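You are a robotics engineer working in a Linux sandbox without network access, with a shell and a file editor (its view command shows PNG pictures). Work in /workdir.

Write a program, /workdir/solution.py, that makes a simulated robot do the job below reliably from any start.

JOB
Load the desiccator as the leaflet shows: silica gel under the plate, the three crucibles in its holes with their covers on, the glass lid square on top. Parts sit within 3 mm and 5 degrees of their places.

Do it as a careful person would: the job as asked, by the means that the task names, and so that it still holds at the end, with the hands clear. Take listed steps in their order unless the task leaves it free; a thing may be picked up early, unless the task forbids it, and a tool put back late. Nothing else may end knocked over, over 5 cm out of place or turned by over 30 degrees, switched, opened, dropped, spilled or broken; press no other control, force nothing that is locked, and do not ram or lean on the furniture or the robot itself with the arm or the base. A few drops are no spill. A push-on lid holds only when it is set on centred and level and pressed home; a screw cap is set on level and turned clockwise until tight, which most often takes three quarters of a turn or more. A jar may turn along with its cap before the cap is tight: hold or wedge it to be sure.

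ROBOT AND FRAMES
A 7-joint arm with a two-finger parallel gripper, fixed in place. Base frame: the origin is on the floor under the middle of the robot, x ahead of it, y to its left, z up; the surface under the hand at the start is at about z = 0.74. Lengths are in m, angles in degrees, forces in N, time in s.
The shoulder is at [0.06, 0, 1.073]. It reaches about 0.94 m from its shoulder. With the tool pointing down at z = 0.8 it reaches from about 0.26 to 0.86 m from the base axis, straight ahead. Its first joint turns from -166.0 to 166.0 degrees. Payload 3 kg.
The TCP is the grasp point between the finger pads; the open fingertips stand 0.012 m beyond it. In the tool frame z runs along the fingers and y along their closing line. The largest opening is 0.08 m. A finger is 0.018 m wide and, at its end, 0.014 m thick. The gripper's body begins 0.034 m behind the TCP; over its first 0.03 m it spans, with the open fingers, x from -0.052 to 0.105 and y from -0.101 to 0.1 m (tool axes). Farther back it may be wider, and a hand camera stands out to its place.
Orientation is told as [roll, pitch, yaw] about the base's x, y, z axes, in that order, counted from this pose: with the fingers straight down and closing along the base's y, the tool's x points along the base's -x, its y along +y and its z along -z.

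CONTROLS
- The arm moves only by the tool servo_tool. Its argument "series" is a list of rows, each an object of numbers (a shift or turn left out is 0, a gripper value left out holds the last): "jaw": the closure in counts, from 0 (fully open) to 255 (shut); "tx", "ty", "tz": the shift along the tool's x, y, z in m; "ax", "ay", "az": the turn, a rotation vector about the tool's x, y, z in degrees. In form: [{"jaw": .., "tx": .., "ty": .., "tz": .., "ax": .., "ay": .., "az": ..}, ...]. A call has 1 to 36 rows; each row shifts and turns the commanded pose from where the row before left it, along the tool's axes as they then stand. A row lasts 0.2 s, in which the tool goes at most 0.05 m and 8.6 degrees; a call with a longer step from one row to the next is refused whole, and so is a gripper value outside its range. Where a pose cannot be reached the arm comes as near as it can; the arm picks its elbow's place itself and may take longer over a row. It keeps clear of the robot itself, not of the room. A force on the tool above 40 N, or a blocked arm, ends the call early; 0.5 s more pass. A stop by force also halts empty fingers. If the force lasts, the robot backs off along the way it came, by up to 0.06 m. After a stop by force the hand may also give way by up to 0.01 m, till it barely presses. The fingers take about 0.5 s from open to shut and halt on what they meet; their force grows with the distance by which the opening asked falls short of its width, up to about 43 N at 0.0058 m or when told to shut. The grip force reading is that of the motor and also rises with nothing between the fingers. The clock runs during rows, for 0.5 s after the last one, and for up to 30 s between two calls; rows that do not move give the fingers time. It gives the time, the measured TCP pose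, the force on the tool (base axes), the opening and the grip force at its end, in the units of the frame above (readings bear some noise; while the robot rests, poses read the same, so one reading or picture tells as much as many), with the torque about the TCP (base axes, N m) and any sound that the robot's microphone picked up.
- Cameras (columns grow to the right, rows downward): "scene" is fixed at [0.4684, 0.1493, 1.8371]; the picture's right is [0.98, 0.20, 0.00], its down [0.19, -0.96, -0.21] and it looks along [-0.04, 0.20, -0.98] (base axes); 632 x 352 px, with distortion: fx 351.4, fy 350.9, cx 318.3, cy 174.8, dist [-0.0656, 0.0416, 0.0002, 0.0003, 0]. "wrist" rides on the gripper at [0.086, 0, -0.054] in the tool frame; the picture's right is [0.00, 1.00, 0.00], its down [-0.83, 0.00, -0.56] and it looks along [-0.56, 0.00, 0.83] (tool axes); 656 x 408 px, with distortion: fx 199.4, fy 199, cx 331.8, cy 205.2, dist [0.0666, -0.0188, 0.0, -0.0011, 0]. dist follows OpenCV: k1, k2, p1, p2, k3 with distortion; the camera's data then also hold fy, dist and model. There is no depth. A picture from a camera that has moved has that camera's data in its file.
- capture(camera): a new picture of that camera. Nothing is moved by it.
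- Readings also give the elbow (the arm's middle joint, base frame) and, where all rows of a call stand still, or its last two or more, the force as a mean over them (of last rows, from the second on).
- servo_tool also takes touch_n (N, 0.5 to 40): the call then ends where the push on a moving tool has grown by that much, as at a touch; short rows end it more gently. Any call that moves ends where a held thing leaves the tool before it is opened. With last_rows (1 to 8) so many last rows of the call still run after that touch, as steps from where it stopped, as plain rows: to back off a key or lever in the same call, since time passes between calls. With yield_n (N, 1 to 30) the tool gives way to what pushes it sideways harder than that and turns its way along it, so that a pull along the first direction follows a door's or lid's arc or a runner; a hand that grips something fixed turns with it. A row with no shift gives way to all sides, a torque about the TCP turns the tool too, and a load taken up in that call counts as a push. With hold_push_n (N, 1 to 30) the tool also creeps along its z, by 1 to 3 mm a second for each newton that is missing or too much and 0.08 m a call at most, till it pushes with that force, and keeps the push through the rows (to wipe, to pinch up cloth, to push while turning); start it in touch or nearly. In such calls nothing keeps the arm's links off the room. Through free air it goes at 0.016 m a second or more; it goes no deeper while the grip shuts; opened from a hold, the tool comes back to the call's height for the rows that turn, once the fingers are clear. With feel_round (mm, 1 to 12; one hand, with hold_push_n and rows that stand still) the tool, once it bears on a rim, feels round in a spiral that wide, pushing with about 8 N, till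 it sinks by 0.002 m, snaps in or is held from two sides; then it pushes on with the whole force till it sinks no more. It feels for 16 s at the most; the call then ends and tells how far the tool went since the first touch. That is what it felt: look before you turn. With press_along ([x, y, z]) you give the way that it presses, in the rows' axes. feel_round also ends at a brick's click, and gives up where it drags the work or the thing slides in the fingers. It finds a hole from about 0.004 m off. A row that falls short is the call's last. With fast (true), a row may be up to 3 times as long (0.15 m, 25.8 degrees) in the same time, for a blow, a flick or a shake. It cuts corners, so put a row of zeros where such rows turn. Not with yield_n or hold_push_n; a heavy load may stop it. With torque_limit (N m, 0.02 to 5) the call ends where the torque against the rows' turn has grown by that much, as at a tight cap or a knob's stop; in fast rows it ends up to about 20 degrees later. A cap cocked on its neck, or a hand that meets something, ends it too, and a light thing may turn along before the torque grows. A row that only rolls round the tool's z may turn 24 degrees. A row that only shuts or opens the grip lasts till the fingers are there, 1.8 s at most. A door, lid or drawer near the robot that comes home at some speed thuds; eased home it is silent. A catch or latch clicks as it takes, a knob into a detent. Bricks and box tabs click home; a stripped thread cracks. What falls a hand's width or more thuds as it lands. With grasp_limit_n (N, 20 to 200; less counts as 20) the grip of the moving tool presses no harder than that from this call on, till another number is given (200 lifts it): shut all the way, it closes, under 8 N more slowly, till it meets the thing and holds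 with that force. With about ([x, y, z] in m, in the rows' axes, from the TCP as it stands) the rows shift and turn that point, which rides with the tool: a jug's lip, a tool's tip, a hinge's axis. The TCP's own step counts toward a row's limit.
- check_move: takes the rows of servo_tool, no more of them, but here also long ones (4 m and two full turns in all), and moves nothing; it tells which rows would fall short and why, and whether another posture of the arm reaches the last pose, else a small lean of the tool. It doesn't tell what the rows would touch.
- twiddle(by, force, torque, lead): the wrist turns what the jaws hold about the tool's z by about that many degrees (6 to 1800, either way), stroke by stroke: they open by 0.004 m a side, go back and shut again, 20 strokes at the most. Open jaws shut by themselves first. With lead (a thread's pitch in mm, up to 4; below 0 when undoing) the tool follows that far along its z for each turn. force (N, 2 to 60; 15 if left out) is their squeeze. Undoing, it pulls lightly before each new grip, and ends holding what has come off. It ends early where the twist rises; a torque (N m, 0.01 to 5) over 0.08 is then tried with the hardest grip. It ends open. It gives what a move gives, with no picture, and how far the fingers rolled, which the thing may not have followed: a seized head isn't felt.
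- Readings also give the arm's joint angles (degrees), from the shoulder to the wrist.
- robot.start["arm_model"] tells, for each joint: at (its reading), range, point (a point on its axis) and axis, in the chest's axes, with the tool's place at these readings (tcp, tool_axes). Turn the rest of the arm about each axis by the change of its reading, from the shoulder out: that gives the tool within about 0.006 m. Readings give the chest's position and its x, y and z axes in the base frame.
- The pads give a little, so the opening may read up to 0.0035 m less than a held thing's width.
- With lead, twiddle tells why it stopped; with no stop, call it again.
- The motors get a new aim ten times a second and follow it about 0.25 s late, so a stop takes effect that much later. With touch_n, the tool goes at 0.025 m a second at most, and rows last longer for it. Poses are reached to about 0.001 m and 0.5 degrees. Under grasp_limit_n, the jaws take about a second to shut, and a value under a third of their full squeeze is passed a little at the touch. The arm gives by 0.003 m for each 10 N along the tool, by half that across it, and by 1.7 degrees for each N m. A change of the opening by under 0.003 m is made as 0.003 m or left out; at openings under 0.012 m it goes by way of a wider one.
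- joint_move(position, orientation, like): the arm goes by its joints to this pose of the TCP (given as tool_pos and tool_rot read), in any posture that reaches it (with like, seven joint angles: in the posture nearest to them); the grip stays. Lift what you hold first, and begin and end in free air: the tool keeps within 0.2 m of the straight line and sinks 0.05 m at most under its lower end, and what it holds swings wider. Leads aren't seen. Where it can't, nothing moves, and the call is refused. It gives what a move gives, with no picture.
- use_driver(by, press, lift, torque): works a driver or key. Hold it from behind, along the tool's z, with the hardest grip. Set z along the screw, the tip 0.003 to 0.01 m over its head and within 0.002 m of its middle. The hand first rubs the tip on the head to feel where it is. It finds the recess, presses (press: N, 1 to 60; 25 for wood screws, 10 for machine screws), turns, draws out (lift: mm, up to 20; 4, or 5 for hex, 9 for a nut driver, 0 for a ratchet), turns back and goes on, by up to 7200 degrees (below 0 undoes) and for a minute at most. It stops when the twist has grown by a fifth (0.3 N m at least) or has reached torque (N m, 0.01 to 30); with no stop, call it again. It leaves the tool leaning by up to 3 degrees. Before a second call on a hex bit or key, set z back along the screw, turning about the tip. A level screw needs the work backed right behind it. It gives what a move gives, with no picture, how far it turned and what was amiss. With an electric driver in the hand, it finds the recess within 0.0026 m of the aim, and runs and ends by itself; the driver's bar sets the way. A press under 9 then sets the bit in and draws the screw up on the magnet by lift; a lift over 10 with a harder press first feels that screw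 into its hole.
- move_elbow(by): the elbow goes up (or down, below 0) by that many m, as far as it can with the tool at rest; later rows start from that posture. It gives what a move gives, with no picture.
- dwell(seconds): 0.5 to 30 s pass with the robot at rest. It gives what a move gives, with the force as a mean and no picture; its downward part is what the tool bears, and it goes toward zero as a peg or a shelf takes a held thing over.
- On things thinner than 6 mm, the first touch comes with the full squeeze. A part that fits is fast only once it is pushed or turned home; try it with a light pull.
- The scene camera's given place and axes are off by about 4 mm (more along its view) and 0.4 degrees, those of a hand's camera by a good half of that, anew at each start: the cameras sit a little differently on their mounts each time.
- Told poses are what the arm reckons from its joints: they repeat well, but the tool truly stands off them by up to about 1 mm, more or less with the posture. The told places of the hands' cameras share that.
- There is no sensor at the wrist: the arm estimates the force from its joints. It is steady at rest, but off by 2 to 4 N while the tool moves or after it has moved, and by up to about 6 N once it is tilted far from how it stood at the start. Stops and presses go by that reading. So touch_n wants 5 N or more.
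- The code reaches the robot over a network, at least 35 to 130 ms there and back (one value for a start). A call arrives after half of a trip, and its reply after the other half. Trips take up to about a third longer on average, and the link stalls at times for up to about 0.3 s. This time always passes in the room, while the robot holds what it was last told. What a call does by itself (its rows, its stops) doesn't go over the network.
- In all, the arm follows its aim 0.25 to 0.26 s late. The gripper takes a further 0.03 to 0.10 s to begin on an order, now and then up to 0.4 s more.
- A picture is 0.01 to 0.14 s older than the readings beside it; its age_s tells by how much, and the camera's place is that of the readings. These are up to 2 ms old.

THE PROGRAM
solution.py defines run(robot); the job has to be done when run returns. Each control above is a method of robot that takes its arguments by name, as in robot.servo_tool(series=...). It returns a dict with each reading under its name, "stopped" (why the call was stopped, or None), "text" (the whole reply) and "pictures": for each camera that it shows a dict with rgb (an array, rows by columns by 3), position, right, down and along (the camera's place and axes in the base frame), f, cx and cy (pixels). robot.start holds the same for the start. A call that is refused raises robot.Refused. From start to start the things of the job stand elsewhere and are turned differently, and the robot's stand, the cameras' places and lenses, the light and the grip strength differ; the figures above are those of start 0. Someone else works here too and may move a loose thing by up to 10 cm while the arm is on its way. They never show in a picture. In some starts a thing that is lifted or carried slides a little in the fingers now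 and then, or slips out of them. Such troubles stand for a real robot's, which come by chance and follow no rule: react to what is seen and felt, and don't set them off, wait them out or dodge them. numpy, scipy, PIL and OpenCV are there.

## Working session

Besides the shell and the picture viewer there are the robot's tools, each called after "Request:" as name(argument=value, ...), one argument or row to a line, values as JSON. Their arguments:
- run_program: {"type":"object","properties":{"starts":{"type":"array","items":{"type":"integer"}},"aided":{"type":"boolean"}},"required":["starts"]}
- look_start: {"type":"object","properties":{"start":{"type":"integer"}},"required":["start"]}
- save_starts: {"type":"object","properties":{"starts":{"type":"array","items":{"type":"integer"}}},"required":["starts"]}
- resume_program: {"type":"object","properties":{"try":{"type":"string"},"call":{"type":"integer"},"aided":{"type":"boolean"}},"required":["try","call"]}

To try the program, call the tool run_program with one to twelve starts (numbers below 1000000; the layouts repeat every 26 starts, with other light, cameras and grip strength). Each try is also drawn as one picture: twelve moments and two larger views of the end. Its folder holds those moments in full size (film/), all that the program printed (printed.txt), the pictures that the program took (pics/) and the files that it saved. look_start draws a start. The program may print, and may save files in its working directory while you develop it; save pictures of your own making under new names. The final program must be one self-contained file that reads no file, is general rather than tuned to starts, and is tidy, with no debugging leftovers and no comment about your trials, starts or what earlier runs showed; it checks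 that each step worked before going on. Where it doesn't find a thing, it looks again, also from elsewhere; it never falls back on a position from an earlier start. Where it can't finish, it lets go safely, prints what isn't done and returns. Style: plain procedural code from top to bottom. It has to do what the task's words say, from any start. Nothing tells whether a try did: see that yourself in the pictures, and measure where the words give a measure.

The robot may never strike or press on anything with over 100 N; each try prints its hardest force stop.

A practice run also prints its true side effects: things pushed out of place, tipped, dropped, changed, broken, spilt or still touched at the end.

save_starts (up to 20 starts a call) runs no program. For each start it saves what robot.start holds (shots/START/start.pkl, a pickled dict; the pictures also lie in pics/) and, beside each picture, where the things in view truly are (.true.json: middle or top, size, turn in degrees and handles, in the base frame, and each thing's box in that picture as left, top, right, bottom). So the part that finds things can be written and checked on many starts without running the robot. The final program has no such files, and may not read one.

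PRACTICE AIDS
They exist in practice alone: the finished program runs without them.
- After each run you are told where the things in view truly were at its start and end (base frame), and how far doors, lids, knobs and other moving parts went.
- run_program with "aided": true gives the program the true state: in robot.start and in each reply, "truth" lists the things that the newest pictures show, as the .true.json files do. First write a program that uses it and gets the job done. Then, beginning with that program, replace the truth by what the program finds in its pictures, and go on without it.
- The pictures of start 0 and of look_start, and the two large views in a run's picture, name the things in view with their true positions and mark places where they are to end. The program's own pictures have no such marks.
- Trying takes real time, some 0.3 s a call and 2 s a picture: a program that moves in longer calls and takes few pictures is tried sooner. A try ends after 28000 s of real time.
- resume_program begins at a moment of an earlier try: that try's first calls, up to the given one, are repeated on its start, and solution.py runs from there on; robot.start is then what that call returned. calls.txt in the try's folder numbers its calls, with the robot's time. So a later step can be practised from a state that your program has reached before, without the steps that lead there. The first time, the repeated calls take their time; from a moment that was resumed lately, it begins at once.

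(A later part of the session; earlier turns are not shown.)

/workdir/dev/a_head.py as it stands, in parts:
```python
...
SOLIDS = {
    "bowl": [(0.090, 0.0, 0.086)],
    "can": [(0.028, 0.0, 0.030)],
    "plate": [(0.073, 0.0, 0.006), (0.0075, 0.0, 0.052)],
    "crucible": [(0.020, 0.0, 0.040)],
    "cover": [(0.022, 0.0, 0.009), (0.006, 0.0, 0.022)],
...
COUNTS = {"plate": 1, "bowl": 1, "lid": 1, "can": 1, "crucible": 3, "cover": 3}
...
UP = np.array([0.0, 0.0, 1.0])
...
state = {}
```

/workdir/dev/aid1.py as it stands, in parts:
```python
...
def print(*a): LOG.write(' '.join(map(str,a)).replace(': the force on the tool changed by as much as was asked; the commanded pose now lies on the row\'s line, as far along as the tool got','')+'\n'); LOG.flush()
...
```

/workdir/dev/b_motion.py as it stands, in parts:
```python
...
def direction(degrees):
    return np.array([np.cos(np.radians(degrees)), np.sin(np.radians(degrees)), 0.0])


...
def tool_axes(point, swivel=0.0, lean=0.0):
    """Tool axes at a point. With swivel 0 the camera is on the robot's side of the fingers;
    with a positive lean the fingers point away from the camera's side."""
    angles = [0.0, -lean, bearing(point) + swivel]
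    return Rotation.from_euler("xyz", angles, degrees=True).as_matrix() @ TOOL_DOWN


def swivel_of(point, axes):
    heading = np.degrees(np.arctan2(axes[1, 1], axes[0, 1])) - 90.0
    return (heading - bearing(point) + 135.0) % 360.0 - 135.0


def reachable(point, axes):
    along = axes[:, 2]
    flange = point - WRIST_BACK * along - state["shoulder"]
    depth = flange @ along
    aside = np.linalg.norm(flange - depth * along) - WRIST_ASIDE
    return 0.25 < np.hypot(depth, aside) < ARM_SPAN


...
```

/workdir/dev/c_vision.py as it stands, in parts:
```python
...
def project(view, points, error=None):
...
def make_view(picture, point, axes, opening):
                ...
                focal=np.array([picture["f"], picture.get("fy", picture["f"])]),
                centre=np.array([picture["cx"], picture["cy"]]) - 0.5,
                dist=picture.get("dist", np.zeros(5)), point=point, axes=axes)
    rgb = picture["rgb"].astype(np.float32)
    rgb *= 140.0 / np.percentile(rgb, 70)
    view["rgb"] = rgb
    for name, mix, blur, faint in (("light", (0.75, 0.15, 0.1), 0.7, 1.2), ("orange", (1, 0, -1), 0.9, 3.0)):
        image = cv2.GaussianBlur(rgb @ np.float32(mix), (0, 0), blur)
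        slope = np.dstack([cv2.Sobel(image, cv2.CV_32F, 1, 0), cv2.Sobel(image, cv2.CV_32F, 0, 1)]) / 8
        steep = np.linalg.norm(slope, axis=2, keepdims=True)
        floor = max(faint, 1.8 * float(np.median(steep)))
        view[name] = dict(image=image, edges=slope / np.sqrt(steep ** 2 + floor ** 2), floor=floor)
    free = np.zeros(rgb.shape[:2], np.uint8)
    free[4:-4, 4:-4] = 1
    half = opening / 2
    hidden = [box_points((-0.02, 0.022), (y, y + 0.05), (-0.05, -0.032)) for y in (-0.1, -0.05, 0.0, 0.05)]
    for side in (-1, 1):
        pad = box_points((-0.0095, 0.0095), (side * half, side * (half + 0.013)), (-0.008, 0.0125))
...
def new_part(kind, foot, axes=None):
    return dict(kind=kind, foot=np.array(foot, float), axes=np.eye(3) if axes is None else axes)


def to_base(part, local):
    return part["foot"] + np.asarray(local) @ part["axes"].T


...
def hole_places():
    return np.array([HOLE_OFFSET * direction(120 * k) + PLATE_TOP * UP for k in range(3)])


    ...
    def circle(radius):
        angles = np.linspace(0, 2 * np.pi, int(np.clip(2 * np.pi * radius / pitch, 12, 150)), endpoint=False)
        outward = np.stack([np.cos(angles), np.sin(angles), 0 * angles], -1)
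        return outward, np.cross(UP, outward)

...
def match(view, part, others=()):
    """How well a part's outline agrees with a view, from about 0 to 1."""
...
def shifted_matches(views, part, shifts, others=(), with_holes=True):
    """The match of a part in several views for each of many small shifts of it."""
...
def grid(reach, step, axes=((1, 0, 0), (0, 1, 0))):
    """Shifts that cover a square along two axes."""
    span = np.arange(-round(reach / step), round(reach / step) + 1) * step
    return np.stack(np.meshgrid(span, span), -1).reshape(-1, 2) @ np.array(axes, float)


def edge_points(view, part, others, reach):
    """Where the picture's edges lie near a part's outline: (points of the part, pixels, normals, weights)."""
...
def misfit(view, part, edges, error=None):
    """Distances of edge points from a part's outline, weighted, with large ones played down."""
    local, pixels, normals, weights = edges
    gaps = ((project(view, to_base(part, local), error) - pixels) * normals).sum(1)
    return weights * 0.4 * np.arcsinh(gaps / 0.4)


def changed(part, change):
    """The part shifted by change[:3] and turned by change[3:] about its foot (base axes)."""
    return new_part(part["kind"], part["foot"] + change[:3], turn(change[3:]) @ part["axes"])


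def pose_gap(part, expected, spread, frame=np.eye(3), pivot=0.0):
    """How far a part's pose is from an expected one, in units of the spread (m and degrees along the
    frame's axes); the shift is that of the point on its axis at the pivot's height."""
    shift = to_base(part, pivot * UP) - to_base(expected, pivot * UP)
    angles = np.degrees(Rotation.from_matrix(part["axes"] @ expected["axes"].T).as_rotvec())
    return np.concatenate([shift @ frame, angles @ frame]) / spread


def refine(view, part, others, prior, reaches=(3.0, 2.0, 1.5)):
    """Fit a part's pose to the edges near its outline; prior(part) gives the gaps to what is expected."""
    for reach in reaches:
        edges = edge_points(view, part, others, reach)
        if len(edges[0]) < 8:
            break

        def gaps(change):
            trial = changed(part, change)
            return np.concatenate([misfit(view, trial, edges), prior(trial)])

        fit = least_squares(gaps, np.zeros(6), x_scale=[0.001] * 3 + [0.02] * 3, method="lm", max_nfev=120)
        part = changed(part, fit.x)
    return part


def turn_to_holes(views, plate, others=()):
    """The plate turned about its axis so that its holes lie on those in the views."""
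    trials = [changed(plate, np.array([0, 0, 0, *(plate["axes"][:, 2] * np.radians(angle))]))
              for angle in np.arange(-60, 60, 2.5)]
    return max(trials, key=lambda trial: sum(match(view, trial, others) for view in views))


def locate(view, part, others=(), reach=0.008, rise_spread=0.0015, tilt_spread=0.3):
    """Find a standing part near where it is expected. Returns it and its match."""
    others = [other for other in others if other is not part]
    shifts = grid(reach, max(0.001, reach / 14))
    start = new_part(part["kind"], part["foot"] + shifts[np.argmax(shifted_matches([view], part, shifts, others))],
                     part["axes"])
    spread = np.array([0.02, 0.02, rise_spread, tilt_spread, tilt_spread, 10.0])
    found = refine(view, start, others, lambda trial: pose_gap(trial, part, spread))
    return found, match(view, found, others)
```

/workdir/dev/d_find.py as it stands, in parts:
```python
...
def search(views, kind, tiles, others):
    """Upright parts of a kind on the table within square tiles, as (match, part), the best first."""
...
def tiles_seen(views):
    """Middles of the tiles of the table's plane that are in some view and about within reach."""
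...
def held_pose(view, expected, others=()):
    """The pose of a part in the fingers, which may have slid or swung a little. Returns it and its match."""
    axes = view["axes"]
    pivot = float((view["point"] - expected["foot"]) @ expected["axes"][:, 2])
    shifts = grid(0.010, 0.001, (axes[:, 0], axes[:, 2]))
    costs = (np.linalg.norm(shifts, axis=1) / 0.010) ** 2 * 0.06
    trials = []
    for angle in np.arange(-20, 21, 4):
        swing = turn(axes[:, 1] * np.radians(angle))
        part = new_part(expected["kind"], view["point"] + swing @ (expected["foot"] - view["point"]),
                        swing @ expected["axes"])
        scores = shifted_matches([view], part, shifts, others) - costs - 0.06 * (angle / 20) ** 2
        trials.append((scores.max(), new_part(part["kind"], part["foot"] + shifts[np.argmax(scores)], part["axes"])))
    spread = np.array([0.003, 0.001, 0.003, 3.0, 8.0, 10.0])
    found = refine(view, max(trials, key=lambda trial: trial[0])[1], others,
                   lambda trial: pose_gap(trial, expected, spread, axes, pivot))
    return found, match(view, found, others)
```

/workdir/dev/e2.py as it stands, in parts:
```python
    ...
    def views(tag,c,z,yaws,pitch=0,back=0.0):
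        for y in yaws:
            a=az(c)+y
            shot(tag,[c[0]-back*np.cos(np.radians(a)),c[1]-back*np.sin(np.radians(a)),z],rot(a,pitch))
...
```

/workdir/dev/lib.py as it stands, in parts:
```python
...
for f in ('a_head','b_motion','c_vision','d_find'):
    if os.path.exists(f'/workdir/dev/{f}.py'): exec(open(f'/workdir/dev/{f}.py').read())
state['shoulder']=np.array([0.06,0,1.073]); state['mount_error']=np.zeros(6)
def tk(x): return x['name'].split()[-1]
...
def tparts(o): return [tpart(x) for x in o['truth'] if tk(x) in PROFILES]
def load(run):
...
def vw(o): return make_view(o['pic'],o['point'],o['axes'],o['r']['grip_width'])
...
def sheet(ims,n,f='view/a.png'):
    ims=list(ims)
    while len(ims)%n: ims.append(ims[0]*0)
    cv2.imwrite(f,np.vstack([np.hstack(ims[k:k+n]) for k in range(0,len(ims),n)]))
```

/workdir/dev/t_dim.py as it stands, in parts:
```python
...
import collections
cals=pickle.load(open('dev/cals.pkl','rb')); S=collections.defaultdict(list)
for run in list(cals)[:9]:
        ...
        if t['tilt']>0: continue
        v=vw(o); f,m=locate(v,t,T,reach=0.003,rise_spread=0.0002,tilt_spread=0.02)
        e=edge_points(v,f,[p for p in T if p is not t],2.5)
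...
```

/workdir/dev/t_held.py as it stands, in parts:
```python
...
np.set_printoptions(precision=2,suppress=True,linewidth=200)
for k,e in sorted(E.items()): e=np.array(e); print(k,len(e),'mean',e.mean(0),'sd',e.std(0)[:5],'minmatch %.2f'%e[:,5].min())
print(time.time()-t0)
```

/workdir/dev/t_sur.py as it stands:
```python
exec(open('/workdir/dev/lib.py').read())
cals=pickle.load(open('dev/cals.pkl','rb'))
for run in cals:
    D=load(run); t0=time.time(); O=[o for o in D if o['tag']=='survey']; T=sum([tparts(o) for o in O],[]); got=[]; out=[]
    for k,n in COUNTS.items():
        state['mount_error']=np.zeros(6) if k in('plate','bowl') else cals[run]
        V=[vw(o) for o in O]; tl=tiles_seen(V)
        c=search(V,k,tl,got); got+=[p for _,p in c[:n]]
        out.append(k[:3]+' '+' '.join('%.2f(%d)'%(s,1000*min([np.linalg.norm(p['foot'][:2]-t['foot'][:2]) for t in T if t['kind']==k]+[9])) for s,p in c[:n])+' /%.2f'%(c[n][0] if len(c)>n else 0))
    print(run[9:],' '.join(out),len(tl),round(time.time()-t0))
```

```bash
cd /workdir; cat > dev/t_far.py <<'E'
exec(open('/workdir/dev/lib.py').read())
import json
for s in range(26):
    T={}
    for f in glob.glob(f'shots/{s}/**/*.true.json',recursive=True):
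        j=json.load(open(f)); j=j if isinstance(j,list) else j.get('things',j)
        for x in j: T[x['name'],round(x['centre'][0],2),round(x['centre'][1],2)]=x
    out=[]
    for k in ('can','lid','plate','bowl','crucible','cover'):
        c=[x for x in T.values() if tk(x)==k]
        out.append(k+' '+','.join('%.3f'%np.linalg.norm(np.array(x['centre'][:2])-[.06,0]) for x in c)+(' z%.3f t%d'%(c[0]['foot_top_z'][0],c[0]['tilt']) if c and k=='can' else ''))
    print(s,' | '.join(out))
for span in (0.7165,0.719):
    ARM_SPAN=span
    for z in (0.762,0.77,0.80):
        r=[]
        for lean in (0,10,20,25,30,35,40,45,50):
            r.append(max(d for d in np.arange(0.6,1,0.001) if reachable(np.array([0.06+d,0,z]),tool_axes(np.array([0.06+d,0,z]),180,-lean))))
        print(span,z,np.round(r,3))
E
python3 dev/t_far.py; grep -n "7194" -r dev/*.py | head; cat dev/m2.py | head -50
```

```text
0 can 0.754 z0.740 t0 | lid 0.773 | plate 0.588 | bowl 0.643 | crucible 0.688,0.710,0.738 | cover 0.539,0.631,0.664
1 can 0.840 z0.740 t0 | lid 0.787 | plate 0.601 | bowl 0.669 | crucible 0.688,0.710,0.738 | cover 0.520,0.631,0.664
2 can 0.803 z0.740 t0 | lid 0.812 | plate 0.655 | bowl 0.715 | crucible 0.734,0.758,0.788 | cover 0.602,0.681,0.715
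3 can 0.799 z0.744 t0 | lid 0.718 | plate 0.535 | bowl 0.658 | crucible 0.741,0.775,0.815 | cover 0.636,0.704,0.749
4 can 0.826 z0.740 t0 | lid 0.691 | plate 0.511 | bowl 0.583 | crucible 0.639,0.663,0.693 | cover 0.536,0.586,0.621
5 can 0.739 z0.740 t0 | lid 0.794 | plate 0.614 | bowl 0.665 | crucible 0.736,0.757,0.783 | cover 0.628,0.678,0.708
6 can 0.692 z0.744 t0 | lid 0.770 | plate 0.598 | bowl 0.658 | crucible 0.673,0.686,0.706 | cover 0.589,0.605,0.628
7 can 0.825 z0.740 t0 | lid 0.801 | plate 0.616 | bowl 0.723 | crucible 0.749,0.774,0.805 | cover 0.584,0.698,0.732
8 can 0.884 z0.740 t0 | lid 0.877 | plate 0.701 | bowl 0.772 | crucible 0.775,0.790,0.811 | cover 0.656,0.709,0.733
9 can 0.784 z0.744 t0 | lid 0.686 | plate 0.496 | bowl 0.616 | crucible 0.667,0.702,0.742 | cover 0.520,0.631,0.676
10 can 0.812 z0.740 t0 | lid 0.703 | plate 0.512 | bowl 0.655 | crucible 0.741,0.773,0.811 | cover 0.626,0.702,0.744
11 can 0.801 z0.744 t0 | lid 0.771 | plate 0.585 | bowl 0.653 | crucible 0.746,0.772,0.804 | cover 0.666,0.695,0.731
12 can 0.715 z0.740 t0 | lid 0.690 | plate 0.511 | bowl 0.581 | crucible 0.655,0.683,0.718 | cover 0.506,0.609,0.649
13 can 0.790 z0.744 t0 | lid 0.727 | plate 0.547 | bowl 0.665 | crucible 0.719,0.750,0.786 | cover 0.642,0.677,0.718
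14 can 0.712 z0.740 t0 | lid 0.745 | plate 0.578 | bowl 0.606 | crucible 0.627,0.646,0.672 | cover 0.449,0.567,0.596
15 can 0.805 z0.740 t0 | lid 0.757 | plate 0.575 | bowl 0.590 | crucible 0.702,0.729,0.761 | cover 0.559,0.653,0.690
16 can 0.838 z0.740 t0 | lid 0.719 | plate 0.533 | bowl 0.589 | crucible 0.719,0.750,0.786 | cover 0.570,0.677,0.718
17 can 0.789 z0.744 t0 | lid 0.737 | plate 0.548 | bowl 0.636 | crucible 0.722,0.751,0.787 | cover 0.643,0.678,0.718
18 can 0.688 z0.740 t0 | lid 0.704 | plate 0.534 | bowl 0.571 | crucible 0.639,0.663,0.693 | cover 0.481,0.586,0.621
19 can 0.716 z0.740 t0 | lid 0.770 | plate 0.599 | bowl 0.668 | crucible 0.688,0.710,0.738 | cover 0.548,0.631,0.664
20 can 0.801 z0.740 t0 | lid 0.739 | plate 0.556 | bowl 0.659 | crucible 0.719,0.750,0.786 | cover 0.602,0.677,0.718
21 can 0.862 z0.740 t0 | lid 0.796 | plate 0.608 | bowl 0.712 | crucible 0.749,0.774,0.805 | cover 0.614,0.698,0.732
22 can 0.873 z0.740 t0 | lid 0.805 | plate 0.621 | bowl 0.710 | crucible 0.736,0.757,0.783 | cover 0.654,0.678,0.708
23 can 0.878 z0.740 t0 | lid 0.666 | plate 0.474 | bowl 0.569 | crucible 0.696,0.732,0.774 | cover 0.552,0.664,0.710
24 can 0.780 z0.740 t0 | lid 0.822 | plate 0.637 | bowl 0.654 | crucible 0.736,0.757,0.783 | cover 0.618,0.678,0.708
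25 can 0.630 z0.744 t0 | lid 0.715 | plate 0.547 | bowl 0.530 | crucible 0.645,0.665,0.690 | cover 0.491,0.586,0.615
0.7165 0.762 [0.796 0.828 0.854 0.865 0.874 0.881 0.885 0.888 0.888]
0.7165 0.77 [0.798 0.829 0.856 0.867 0.876 0.883 0.888 0.89  0.891]
0.7165 0.8 [0.801 0.834 0.861 0.873 0.882 0.89  0.896 0.899 0.9  ]
0.719 0.762 [0.799 0.831 0.857 0.868 0.876 0.883 0.888 0.89  0.89 ]
0.719 0.77 [0.8   0.832 0.859 0.869 0.878 0.885 0.89  0.893 0.893]
0.719 0.8 [0.803 0.836 0.864 0.875 0.885 0.893 0.898 0.902 0.903]
import sys; sys.path.insert(0,'dev')
from vis0 import *
D=pickle.load(open('runs/004_start0/views.pkl','rb')); V=[mkview(o['pic']) for o in D]
cal=np.load('dev/cal0.npy')
def sweep(ids,c,rmax,z0,z1,st):
    rs=np.arange(0,rmax,st); zs=np.arange(z1,z0,-st); a=np.arange(90)*2*np.pi/90
    acc=np.zeros((len(zs),len(rs)))
    for i in ids:
        v=V[i]; g=v['gray']; gx=cv2.Sobel(g,cv2.CV_32F,1,0)/8; gy=cv2.Sobel(g,cv2.CV_32F,0,1)/8
        for k,z in enumerate(zs):
            P=np.stack([c[0]+rs[:,None]*np.cos(a),c[1]+rs[:,None]*np.sin(a),np.full((len(rs),90),z)],-1)
            u=proj(v,P,cal).astype(np.float32); t=np.roll(u,-1,1)-np.roll(u,1,1); t/=np.linalg.norm(t,axis=2)[...,None]+1e-9
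            X=cv2.remap(gx,u[...,0],u[...,1],1);Y=cv2.remap(gy,u[...,0],u[...,1],1)
            d=np.abs(X*t[...,1]-Y*t[...,0])-np.abs(X*t[...,0]+Y*t[...,1])
            acc[k]+=np.tanh(np.maximum(d,0)/3).mean(1)
    acc/=len(ids); im=cv2.applyColorMap(np.clip(acc/acc.max()*255,0,255).astype(np.uint8),cv2.COLORMAP_INFERNO)
    s=max(1,int(round(480/len(zs)))); im=cv2.resize(im,None,fx=s,fy=s,interpolation=0)
    from scipy.ndimage import maximum_filter
    pk=np.argwhere((acc==maximum_filter(acc,7))&(acc>0.3*acc.max()))
    print([(round(rs[j]*1000,1).item(),round((zs[k]-0.74)*1000,1).item(),round(acc[k,j],2).item()) for k,j in sorted(pk,key=lambda p:-acc[tuple(p)])[:12]])
    for z in np.arange(0.74,z1,0.01): 
        y=int((z1-z)/st*s); cv2.line(im,(0,y),(8,y),(255,255,255)); cv2.putText(im,'%d'%round((z-0.74)*1000),(10,y+4),0,0.35,(255,255,255))
    for r in np.arange(0.01,rmax,0.01): x=int(r/st*s); cv2.line(im,(x,0),(x,8),(255,255,255))
    return np.pad(im,((0,520-im.shape[0]),(0,4),(0,0)))
a=[sweep(range(9,17),(0.516,0.454),0.098,0.736,0.832,0.0004),sweep(range(17,23),(0.389,0.699),0.098,0.736,0.832,0.0004),sweep(range(0,9),(0.2625,0.5526),0.08,0.736,0.832,0.0004)]
b=[sweep(range(23,29),(0.706,0.294),0.036,0.738,0.786,0.0002),sweep(range(29,36),(0.646,0.235),0.036,0.738,0.786,0.0002),sweep(range(36,42),(0.808,0.092),0.036,0.738,0.786,0.0002)]
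a=np.hstack(a);b=np.hstack(b); b=np.pad(b,((0,0),(0,a.shape[1]-b.shape[1]),(0,0)))
cv2.imwrite('view/a.png',np.vstack([a,b]))
```

```bash
cd /workdir; cat > dev/t_z.py <<'E'
exec(open('/workdir/dev/lib.py').read())
cals=pickle.load(open('dev/cals.pkl','rb')); ims=[]
for run in ['runs/008_start19','runs/008_start21','runs/008_start23','runs/008_start3']:
    D=load(run); state['mount_error']=cals[run]
    O=[o for o in D if o['tag']=='survey']; V=[vw(o) for o in O]; tl=tiles_seen(V); got=[]
    for k,n in COUNTS.items():
        c=search(V,k,tl,got)
        if k!='cover': got+=[p for _,p in c[:n]]
    print([(round(s,2),p['foot'][:2].round(2).tolist()) for s,p in c[:6]])
    for o,v in zip(O,V):
        im=o['pic']['rgb'][...,::-1].copy()
        for s,p in c[:7]:
            q=project(v,p['foot']); cv2.circle(im,(int(q[0]),int(q[1])),18,(0,0,255)); cv2.putText(im,'%.2f'%s,(int(q[0])+18,int(q[1])),0,0.4,(0,0,255))
        ims.append(im)
sheet(ims,3)
E
python3 dev/t_z.py
```

```text
[(np.float64(0.7), [0.7, 0.18]), (np.float64(0.65), [0.65, 0.24]), (np.float64(0.59), [0.46, -0.11]), (np.float64(0.56), [0.57, 0.19]), (np.float64(0.46), [0.04, 0.46]), (np.float64(0.43), [0.49, -0.18])]
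[(np.float64(0.74), [0.77, 0.18]), (np.float64(0.71), [0.72, 0.24]), (np.float64(0.7), [0.47, -0.11]), (np.float64(0.64), [0.64, 0.21]), (np.float64(0.46), [0.2, 0.43]), (np.float64(0.45), [0.44, 0.16])]
[(np.float64(0.66), [0.72, 0.09]), (np.float64(0.63), [0.77, 0.04]), (np.float64(0.59), [0.44, -0.1]), (np.float64(0.54), [0.61, 0.08]), (np.float64(0.43), [0.05, 0.44]), (np.float64(0.4), [0.71, -0.82])]
[(np.float64(0.72), [0.8, 0.08]), (np.float64(0.72), [0.76, 0.13]), (np.float64(0.6), [0.69, 0.08]), (np.float64(0.45), [0.06, 0.45]), (np.float64(0.44), [0.45, -0.1]), (np.float64(0.41), [0.11, 0.47])]
```

View /workdir/view/a.png

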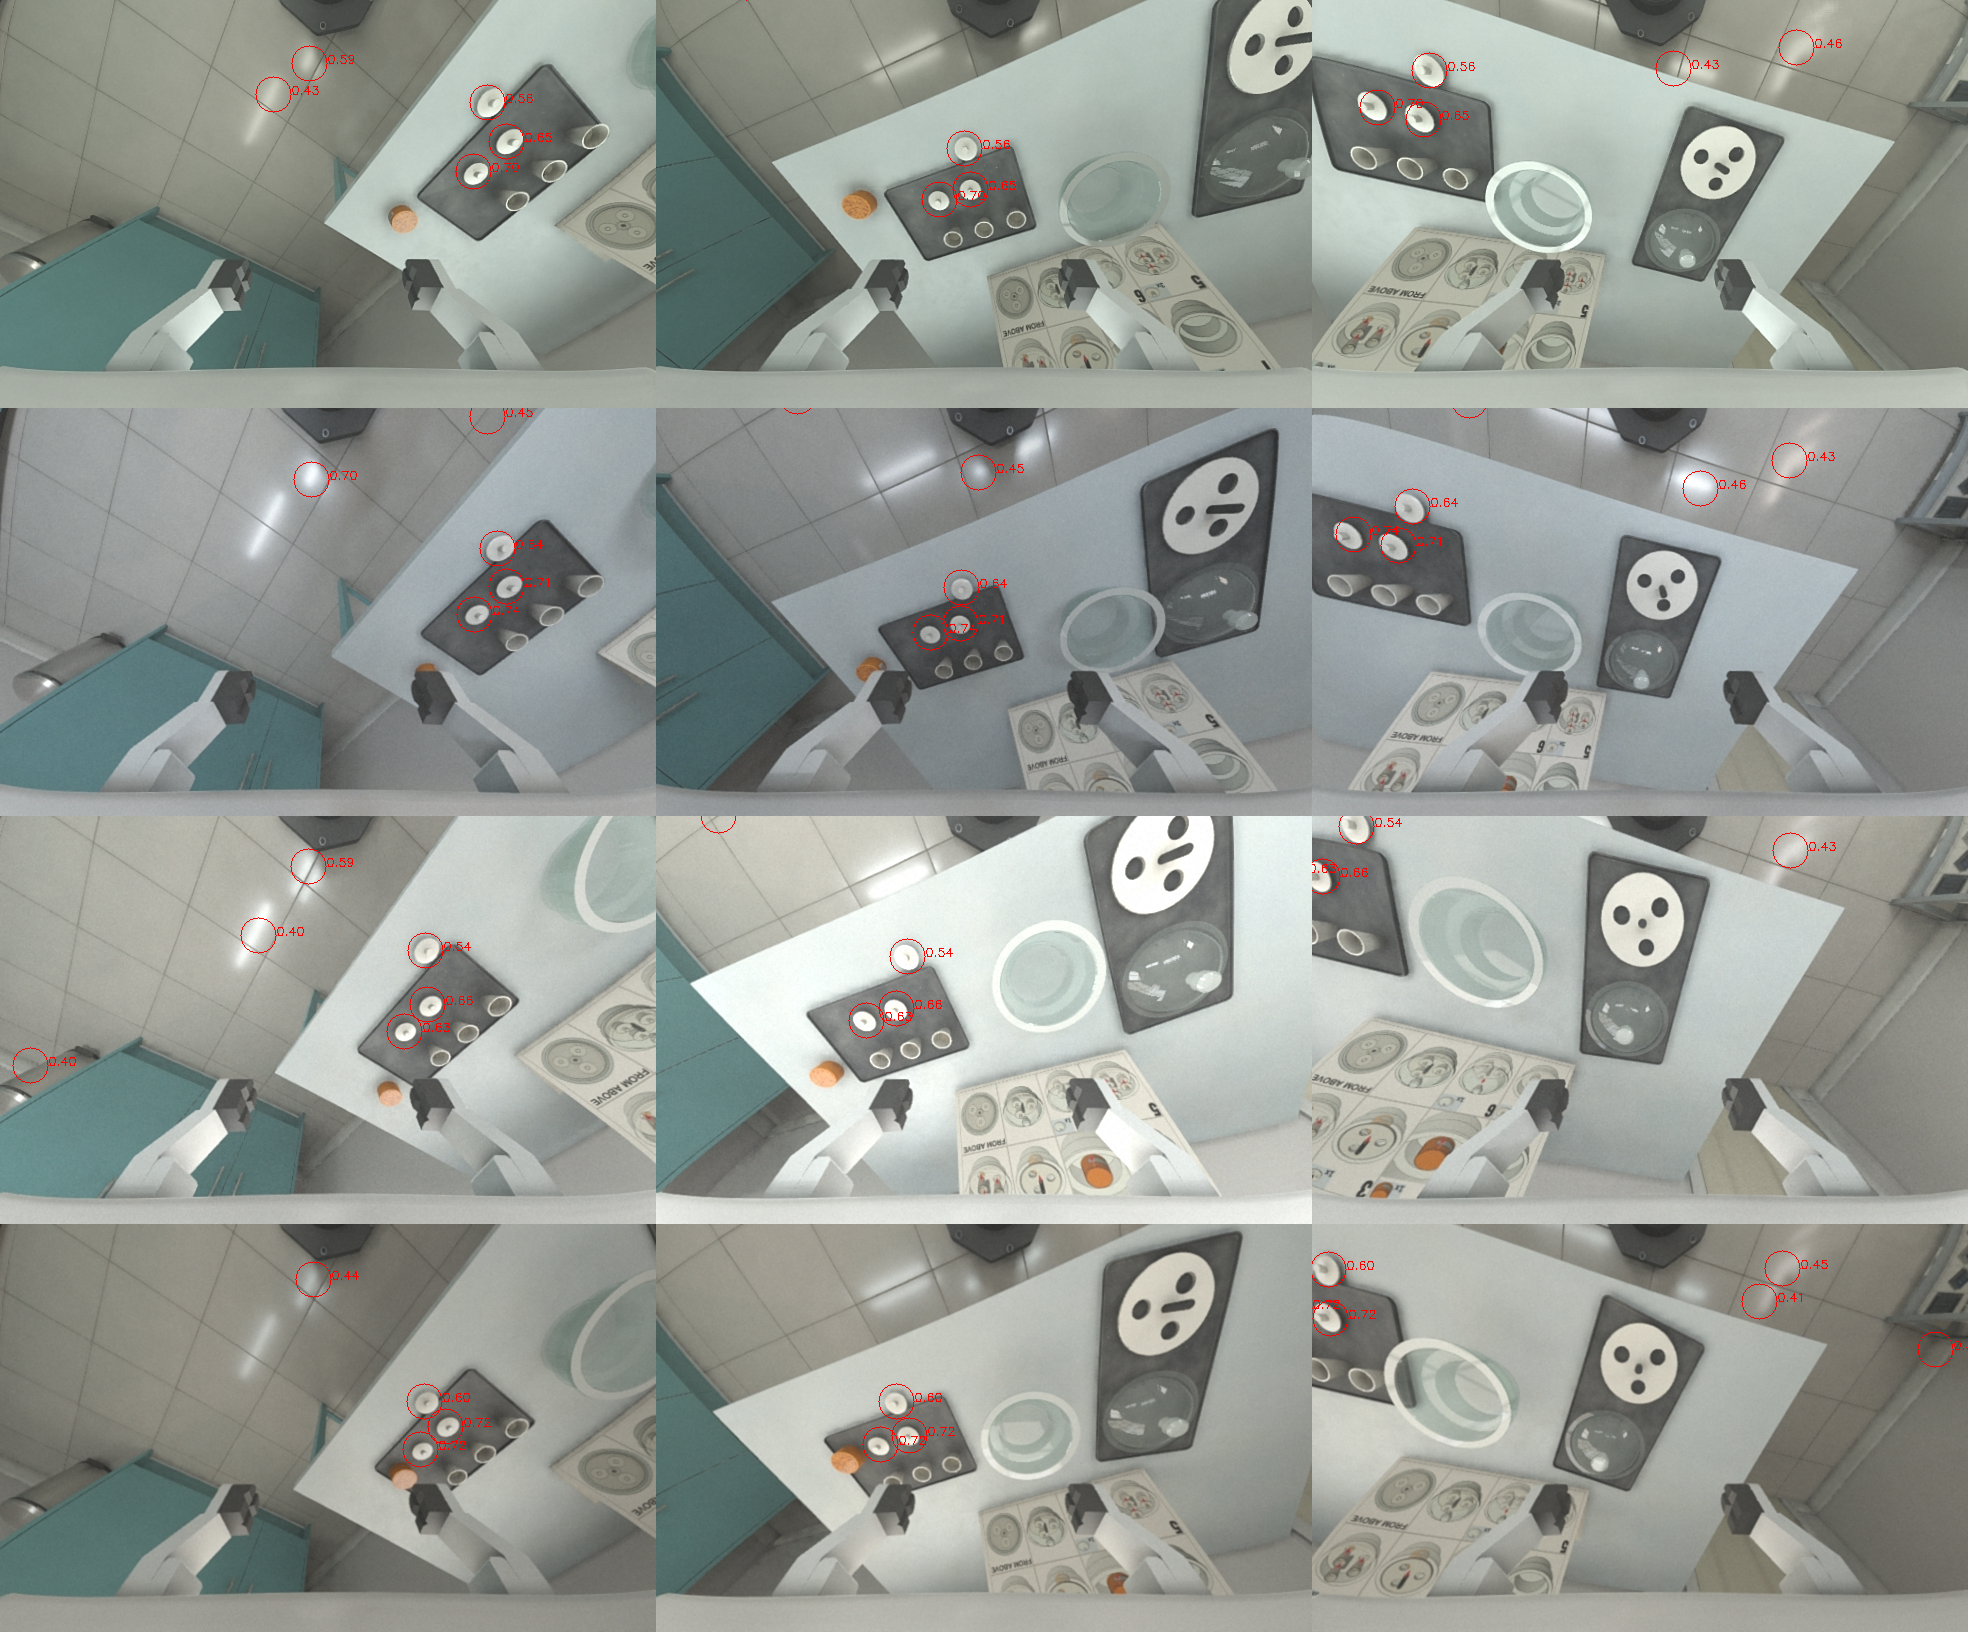

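```bash
cd /workdir; python3 - <<'E'
s=open('dev/c_vision.py').read()
s=s.replace('''        slope = np.dstack([cv2.Sobel(image, cv2.CV_32F, 1, 0), cv2.Sobel(image, cv2.CV_32F, 0, 1)]) / 8
''','''        sharp = image - cv2.GaussianBlur(image, (0, 0), 4.0)
        slope = np.dstack([cv2.Sobel(sharp, cv2.CV_32F, 1, 0), cv2.Sobel(sharp, cv2.CV_32F, 0, 1)]) / 8
''')
old=s[s.index('def refine('):s.index('def turn_to_holes')]
new='''def refine(views, part, others, prior):
    """Fit a part's pose to the edges near its outline; prior(part) gives the gaps to what is expected."""
    for reach in (3.0, 2.0, 1.5):
        edges = [edge_points(view, part, others, reach) for view in views]
        if sum(len(found[0]) for found in edges) < 8:
            break

        def gaps(change):
            trial = changed(part, change)
            return np.concatenate([misfit(view, trial, found) for view, found in zip(views, edges)] + [prior(trial)])

        fit = least_squares(gaps, np.zeros(6), x_scale=[0.001] * 3 + [0.02] * 3, method="lm", max_nfev=120)
        part = changed(part, fit.x)
    return part


'''
s=s.replace(old,new)
old=s[s.index('def locate('):]
new='''def locate(views, part, others=(), reach=0.008, rise_spread=0.0005, tilt_spread=0.3):
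    """Find a standing part near where it is expected. Returns it and its match."""
    others = [other for other in others if other is not part]
    shifts = grid(reach, max(0.001, reach / 14))
    best = shifts[np.argmax(shifted_matches(views, part, shifts, others))]
    spread = np.array([0.02, 0.02, rise_spread, tilt_spread, tilt_spread, 10.0])
    found = refine(views, new_part(part["kind"], part["foot"] + best, part["axes"]), others,
                   lambda trial: pose_gap(trial, part, spread))
    return found, np.mean([match(view, found, others) for view in views])
'''
s=s.replace(old,new)
open('dev/c_vision.py','w').write(s)
s=open('dev/d_find.py').read()
s=s.replace("refine(view, max","refine([view], max")
open('dev/d_find.py','w').write(s)
for f in('t_loc','t_cal','t_dim'):
    s=open(f'dev/{f}.py').read(); open(f'dev/{f}.py','w').write(s.replace('locate(v,','locate([v],'))
E
cat > dev/t_dest.py <<'E'
exec(open('/workdir/dev/lib.py').read())
import collections
cals=pickle.load(open('dev/cals.pkl','rb')); E=collections.defaultdict(list)
rng=np.random.default_rng(0)
for run in cals:
    D=load(run); state['mount_error']=cals[run]
    for o in D:
        w=o['tag'].split()
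        if len(w)<2 or w[1] not in('over','near','set') or w[0]=='stage': continue
        k=w[0].rstrip('012'); T=tparts(o); sk={'crucible':'plate','cover':'crucible'}.get(k,'bowl')
        for sk in {sk,'bowl'}:
            c=[p for p in T if p['kind']==sk]
            if not c: continue
            t=min(c,key=lambda p:np.linalg.norm(p['foot'][:2]-o['point'][:2]))
            if t['tilt']>2 or np.linalg.norm(t['foot'][:2]-o['point'][:2])>0.05: continue
            v=vw(o); g=changed(t,np.array([*rng.uniform(-.004,.004,2),0,0,0,rng.uniform(-.03,.03)]))
            f,m=locate([v],g,[p for p in T if p is not t],rise_spread=0.0003,tilt_spread=0.1)
            loc=UP*SOLIDS[sk][0][2]
            if sk=='plate': loc=min(hole_places(),key=lambda h:np.linalg.norm(to_base(t,h)-o['point']))
            e=(to_base(f,loc)-to_base(t,loc))*1000; A=tool_axes(o['point'],swivel_of(o['point'],o['axes']))
            g=changed(t,np.array([*direction(rng.uniform(0,360))[:2]*rng.uniform(.015,.08),0,0,0,0]))
            f2,m2=locate([v],g,[p for p in T if p is not t],rise_spread=0.0003,tilt_spread=0.1)
            E[k,sk,w[1]].append([*(e@A)[:2],e[2],m,m2 if np.linalg.norm(f2['foot']-t['foot'])>0.003 else 0])
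np.set_printoptions(precision=2,suppress=True,linewidth=200)
for k,e in sorted(E.items()): e=np.array(e); print(k,len(e),'mean',e.mean(0)[:4],'sd',e.std(0)[:3],'max %.1f'%np.hypot(e[:,0],e[:,1]).max(),'minmatch %.2f'%e[:,3].min(),'false %.2f'%e[:,4].max())
E
python3 dev/t_dest.py & python3 dev/t_sur.py; wait
```

```text
('can', 'bowl', 'near') 8 mean [-2.21  0.78 -0.14  0.51] sd [4.56 1.3  0.23] max 11.3 minmatch 0.01 false 0.06
('can', 'bowl', 'over') 8 mean [0.29 0.04 0.06 0.91] sd [0.36 0.5  0.09] max 1.2 minmatch 0.88 false 0.17
('can', 'bowl', 'set') 8 mean [0.38 0.1  0.01 0.84] sd [0.39 0.56 0.07] max 1.2 minmatch 0.75 false 0.12
('cover', 'bowl', 'near') 33 mean [0.5  0.05 0.01 0.85] sd [0.71 0.5  0.08] max 1.9 minmatch 0.66 false 0.18
('cover', 'bowl', 'over') 33 mean [0.4  0.   0.05 0.9 ] sd [0.69 0.49 0.11] max 1.8 minmatch 0.71 false 0.19
('cover', 'bowl', 'set') 33 mean [ 0.73  0.05 -0.    0.74] sd [0.71 0.48 0.1 ] max 2.0 minmatch 0.20 false 0.17
('cover', 'crucible', 'near') 22 mean [ 0.37 -0.13  0.1   0.62] sd [0.66 0.6  0.1 ] max 1.5 minmatch 0.38 false 0.30
('cover', 'crucible', 'over') 22 mean [ 0.18 -0.14  0.11  0.89] sd [0.69 0.56 0.07] max 1.5 minmatch 0.82 false 0.27
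('cover', 'crucible', 'set') 27 mean [2.08 0.39 0.01 0.37] sd [1.83 1.38 0.1 ] max 5.9 minmatch -0.08 false 0.77
('crucible', 'bowl', 'near') 33 mean [0.71 0.05 0.   0.78] sd [0.72 0.57 0.13] max 2.5 minmatch 0.30 false 0.28
('crucible', 'bowl', 'over') 33 mean [0.44 0.   0.06 0.91] sd [0.51 0.52 0.08] max 1.5 minmatch 0.76 false 0.26
('crucible', 'bowl', 'set') 33 mean [ 1.08  0.01 -0.05  0.6 ] sd [1.1  0.6  0.08] max 4.1 minmatch -0.15 false 0.23
('crucible', 'plate', 'near') 26 mean [-0.92 -0.33 -0.21  0.68] sd [1.59 1.02 0.21] max 7.7 minmatch 0.14 false 0.22
('crucible', 'plate', 'over') 26 mean [-0.42 -0.2  -0.27  0.74] sd [0.67 0.69 0.15] max 1.9 minmatch 0.40 false 0.46
('crucible', 'plate', 'set') 25 mean [-0.96  0.41 -0.05  0.6 ] sd [0.89 2.28 0.14] max 7.3 minmatch 0.25 false 0.25
('lid', 'bowl', 'near') 11 mean [0.19 0.03 0.03 0.84] sd [0.61 0.49 0.06] max 1.5 minmatch 0.75 false 0.24
('lid', 'bowl', 'over') 12 mean [0.11 0.07 0.1  0.84] sd [0.67 0.47 0.09] max 1.5 minmatch 0.77 false 0.21
('lid', 'bowl', 'set') 11 mean [0.22 0.06 0.05 0.8 ] sd [0.66 0.51 0.07] max 1.6 minmatch 0.70 false 0.19
('plate', 'bowl', 'near') 11 mean [ 0.35  0.03 -0.04  0.84] sd [0.55 0.56 0.03] max 1.5 minmatch 0.67 false 0.21
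('plate', 'bowl', 'over') 11 mean [ 0.25  0.05 -0.01  0.9 ] sd [0.53 0.51 0.05] max 1.4 minmatch 0.78 false 0.74
('plate', 'bowl', 'set') 11 mean [ 0.57  0.03 -0.06  0.76] sd [0.57 0.48 0.03] max 1.6 minmatch 0.52 false 0.16
start0 pla 0.91(3) /0.34 bow 0.63(1) /0.31 lid 0.59(1) /0.36 can 0.82(3) /0.00 cru 0.58(0) 0.51(1) 0.47(0) /0.31 cov 0.67(1) 0.63(1) 0.63(1) /0.43 125 14
start10 pla 0.51(4) /0.35 bow 0.54(6) /0.00 lid 0.56(1) /0.27 can 0.72(4) /0.00 cru 0.52(1) 0.48(0) 0.47(1) /0.27 cov 0.62(3) 0.62(2) 0.61(1) /0.37 125 13
start11 pla 0.78(2) /0.34 bow 0.86(3) /0.23 lid 0.48(2) /0.28 can 0.76(1) /0.00 cru 0.55(2) 0.55(1) 0.49(0) /0.36 cov 0.65(1) 0.64(1) 0.62(3) /0.46 126 12
start14 pla 0.93(2) /0.41 bow 0.86(4) /0.34 lid 0.55(2) /0.28 can 0.82(1) /0.00 cru 0.67(1) 0.62(1) 0.54(2) /0.28 cov 0.65(2) 0.64(0) 0.55(2) /0.39 127 12
start15 pla 0.95(2) /0.36 bow 0.60(1) /0.28 lid 0.53(1) /0.30 can 0.88(4) /0.00 cru 0.62(1) 0.56(2) 0.55(0) /0.32 cov 0.65(0) 0.62(1) 0.61(2) /0.39 126 11
start19 pla 0.96(4) /0.37 bow 0.70(3) /0.28 lid 0.57(0) /0.28 can 0.84(2) /0.00 cru 0.59(0) 0.58(1) 0.50(2) /0.30 cov 0.63(1) 0.58(0) 0.46(1) /0.38 126 12
start21 pla 0.89(4) /0.33 bow 0.90(2) /0.24 lid 0.50(1) /0.27 can 0.70(8) /0.00 cru 0.50(0) 0.45(1) 0.42(2) /0.31 cov 0.65(1) 0.63(0) 0.53(0) /0.41 126 11
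start23 pla 0.97(1) /0.34 bow 0.86(1) /0.24 lid 0.59(2) /0.29 can 0.85(3) /0.00 cru 0.58(1) 0.54(0) 0.52(1) /0.27 cov 0.67(0) 0.62(1) 0.47(0) /0.44 126 11
start3 pla 0.96(0) /0.36 bow 0.73(2) /0.30 lid 0.65(1) /0.30 can 0.85(1) /0.00 cru 0.44(1) 0.43(3) 0.39(0) /0.28 cov 0.66(1) 0.65(2) 0.57(0) /0.43 126 11
start7 pla 0.86(7) /0.45 bow 0.82(2) /0.20 lid 0.58(2) /0.26 can 0.88(3) /0.00 cru 0.58(1) 0.51(2) 0.51(2) /0.28 cov 0.66(1) 0.63(0) 0.60(2) /0.44 127 11
start8 pla 0.94(4) /0.36 bow 0.82(2) /0.27 lid 0.47(2) /0.26 can 0.76(7) /0.00 cru 0.56(2) 0.51(2) 0.49(2) /0.31 cov 0.70(2) 0.65(2) 0.61(2) /0.40 126 12
```

```bash
cd /workdir; cat > dev/t_z.py <<'E'
exec(open('/workdir/dev/lib.py').read())
import json
R=[]
for s in range(26):
    T={}
    for f in glob.glob(f'shots/{s}/**/*.true.json',recursive=True):
        j=json.load(open(f)); j=j if isinstance(j,list) else j.get('things',j)
        for x in j: T[x['name']]=x
    L=T['desiccator leaflet']; c=np.array(L['centre'][:2])-[.06,0]; n=direction(L['yaw']+90)[:2]; b=np.array(T['desiccator bowl']['centre'][:2])-[.06,0]
    R.append((s,round(c@n-0.0965,3),round((c-b)@n-0.0965,3)))
print([(a,float(b),float(c)) for a,b,c in R])
p=pickle.load(open('shots/0/start.pkl','rb')); print(p.keys(), {k:v for k,v in p['arm_model'].items() if k!='joints'} if isinstance(p['arm_model'],dict) else p['arm_model']); print(p['arm_model'])
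E
python3 dev/t_z.py | cut -c1-2500
```

```text
Traceback (most recent call last):
  File "/workdir/dev/t_z.py", line 9, in <module>
    L=T['desiccator leaflet']; c=np.array(L['centre'][:2])-[.06,0]; n=direction(L['yaw']+90)[:2]; b=np.array(T['desiccator bowl']['centre'][:2])-[.06,0]
      ~^^^^^^^^^^^^^^^^^^^^^^
KeyError: 'desiccator leaflet'
```

```bash
cd /workdir; sed -i "s/    L=T\['desiccator leaflet'\]/    if 'desiccator leaflet' not in T: continue\n    L=T['desiccator leaflet']/" dev/t_z.py; python3 dev/t_z.py | cut -c1-1500
```

```text
[]
dict_keys(['stopped', 'text', 't', 'tool_pos', 'tool_rot', 'force', 'wrist_torque', 'grip_width', 'grip_force', 'joint angles', 'elbow', 'chest position', 'chest axes', 'pictures', 'arm_model']) {'at': [66.09, -9.8, 0.34, 134.47, 0.07, 55.3, 66.44], 'range': [[-164.0, 164.0], [-99.0, 99.0], [-164.0, 164.0], [6.0, 174.0], [-164.0, 164.0], [-33.0, 179.0], [-209.0, 119.0]], 'point': [[0.06, 0.0, 0.0], [0.06, 0.0, 0.0], [0.0382, -0.0492, 0.3114], [0.0707, 0.0254, 0.3254], [0.216, 0.3578, 0.1748], [0.216, 0.3578, 0.1748], [0.2512, 0.4384, 0.0679]], 'axis': [[0.0, 0.0, 1.0], [-0.9142, 0.4053, 0.0], [-0.069, -0.1555, 0.9854], [-0.9165, 0.4, -0.001], [0.3295, 0.7535, -0.5689], [-0.9162, 0.4007, 0.0001], [0.0001, 0.0004, -1.0]], 'slides': [False, False, False, False, False, False, False], 'tcp': [0.2513, 0.4385, -0.0321], 'tool_axes': [[-1.0, 0.0011, -0.0001], [0.0011, 1.0, 0.0004], [0.0001, 0.0004, -1.0]]}
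{'at': [66.09, -9.8, 0.34, 134.47, 0.07, 55.3, 66.44], 'range': [[-164.0, 164.0], [-99.0, 99.0], [-164.0, 164.0], [6.0, 174.0], [-164.0, 164.0], [-33.0, 179.0], [-209.0, 119.0]], 'point': [[0.06, 0.0, 0.0], [0.06, 0.0, 0.0], [0.0382, -0.0492, 0.3114], [0.0707, 0.0254, 0.3254], [0.216, 0.3578, 0.1748], [0.216, 0.3578, 0.1748], [0.2512, 0.4384, 0.0679]], 'axis': [[0.0, 0.0, 1.0], [-0.9142, 0.4053, 0.0], [-0.069, -0.1555, 0.9854], [-0.9165, 0.4, -0.001], [0.3295, 0.7535, -0.5689], [-0.9162, 0.4007, 0.0001], [0.0001, 0.0004, -1.0]], 'slides': [False, False, False, False, False, False, False], 'tcp': [0.2513, 0.4385, -0.0321], 'tool_axes': [[-1.0, 0.0011, -0.0001], [0.0011, 1.0, 0.0004], [0.0001, 0.0004, -1.0]]}
```

```bash
cd /workdir; cat > dev/t_z.py <<'E'
exec(open('/workdir/dev/lib.py').read())
for run in sorted(glob.glob('runs/00[78]_*')):
    D=pickle.load(open(run+'/views.pkl','rb')); T={}
    for o in D[:5]:
        for x in o['truth']: T[x['name']]=x
    L=T['desiccator leaflet']; c=np.array(L['centre'][:2])-[.06,0]; n=direction(L['yaw']+90)[:2]; b=np.array(T['desiccator bowl']['centre'][:2])-[.06,0]
    print(run[9:],round(c@n-0.0965,3),round((c-b)@n-0.0965,3),round(np.linalg.norm(b),3),end=' | ')
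E
python3 dev/t_z.py
```

```text
Traceback (most recent call last):
  File "/workdir/dev/t_z.py", line 6, in <module>
    L=T['desiccator leaflet']; c=np.array(L['centre'][:2])-[.06,0]; n=direction(L['yaw']+90)[:2]; b=np.array(T['desiccator bowl']['centre'][:2])-[.06,0]
      ~^^^^^^^^^^^^^^^^^^^^^^
KeyError: 'desiccator leaflet'
```

```bash
cd /workdir; sed -i "s/for o in D\[:5\]:/for o in D[::-1]:/" dev/t_z.py; python3 dev/t_z.py
```

```text
start0 0.863 0.219 0.643 | start10 0.794 0.158 0.655 | start11 0.861 0.222 0.653 | start14 0.811 0.207 0.606 | start15 0.863 0.281 0.59 | start19 0.806 0.14 0.668 | start21 0.903 0.194 0.712 | start23 0.798 0.233 0.569 | start3 0.847 0.21 0.658 | start7 0.852 0.133 0.723 | start8 0.9 0.128 0.772 | 
```

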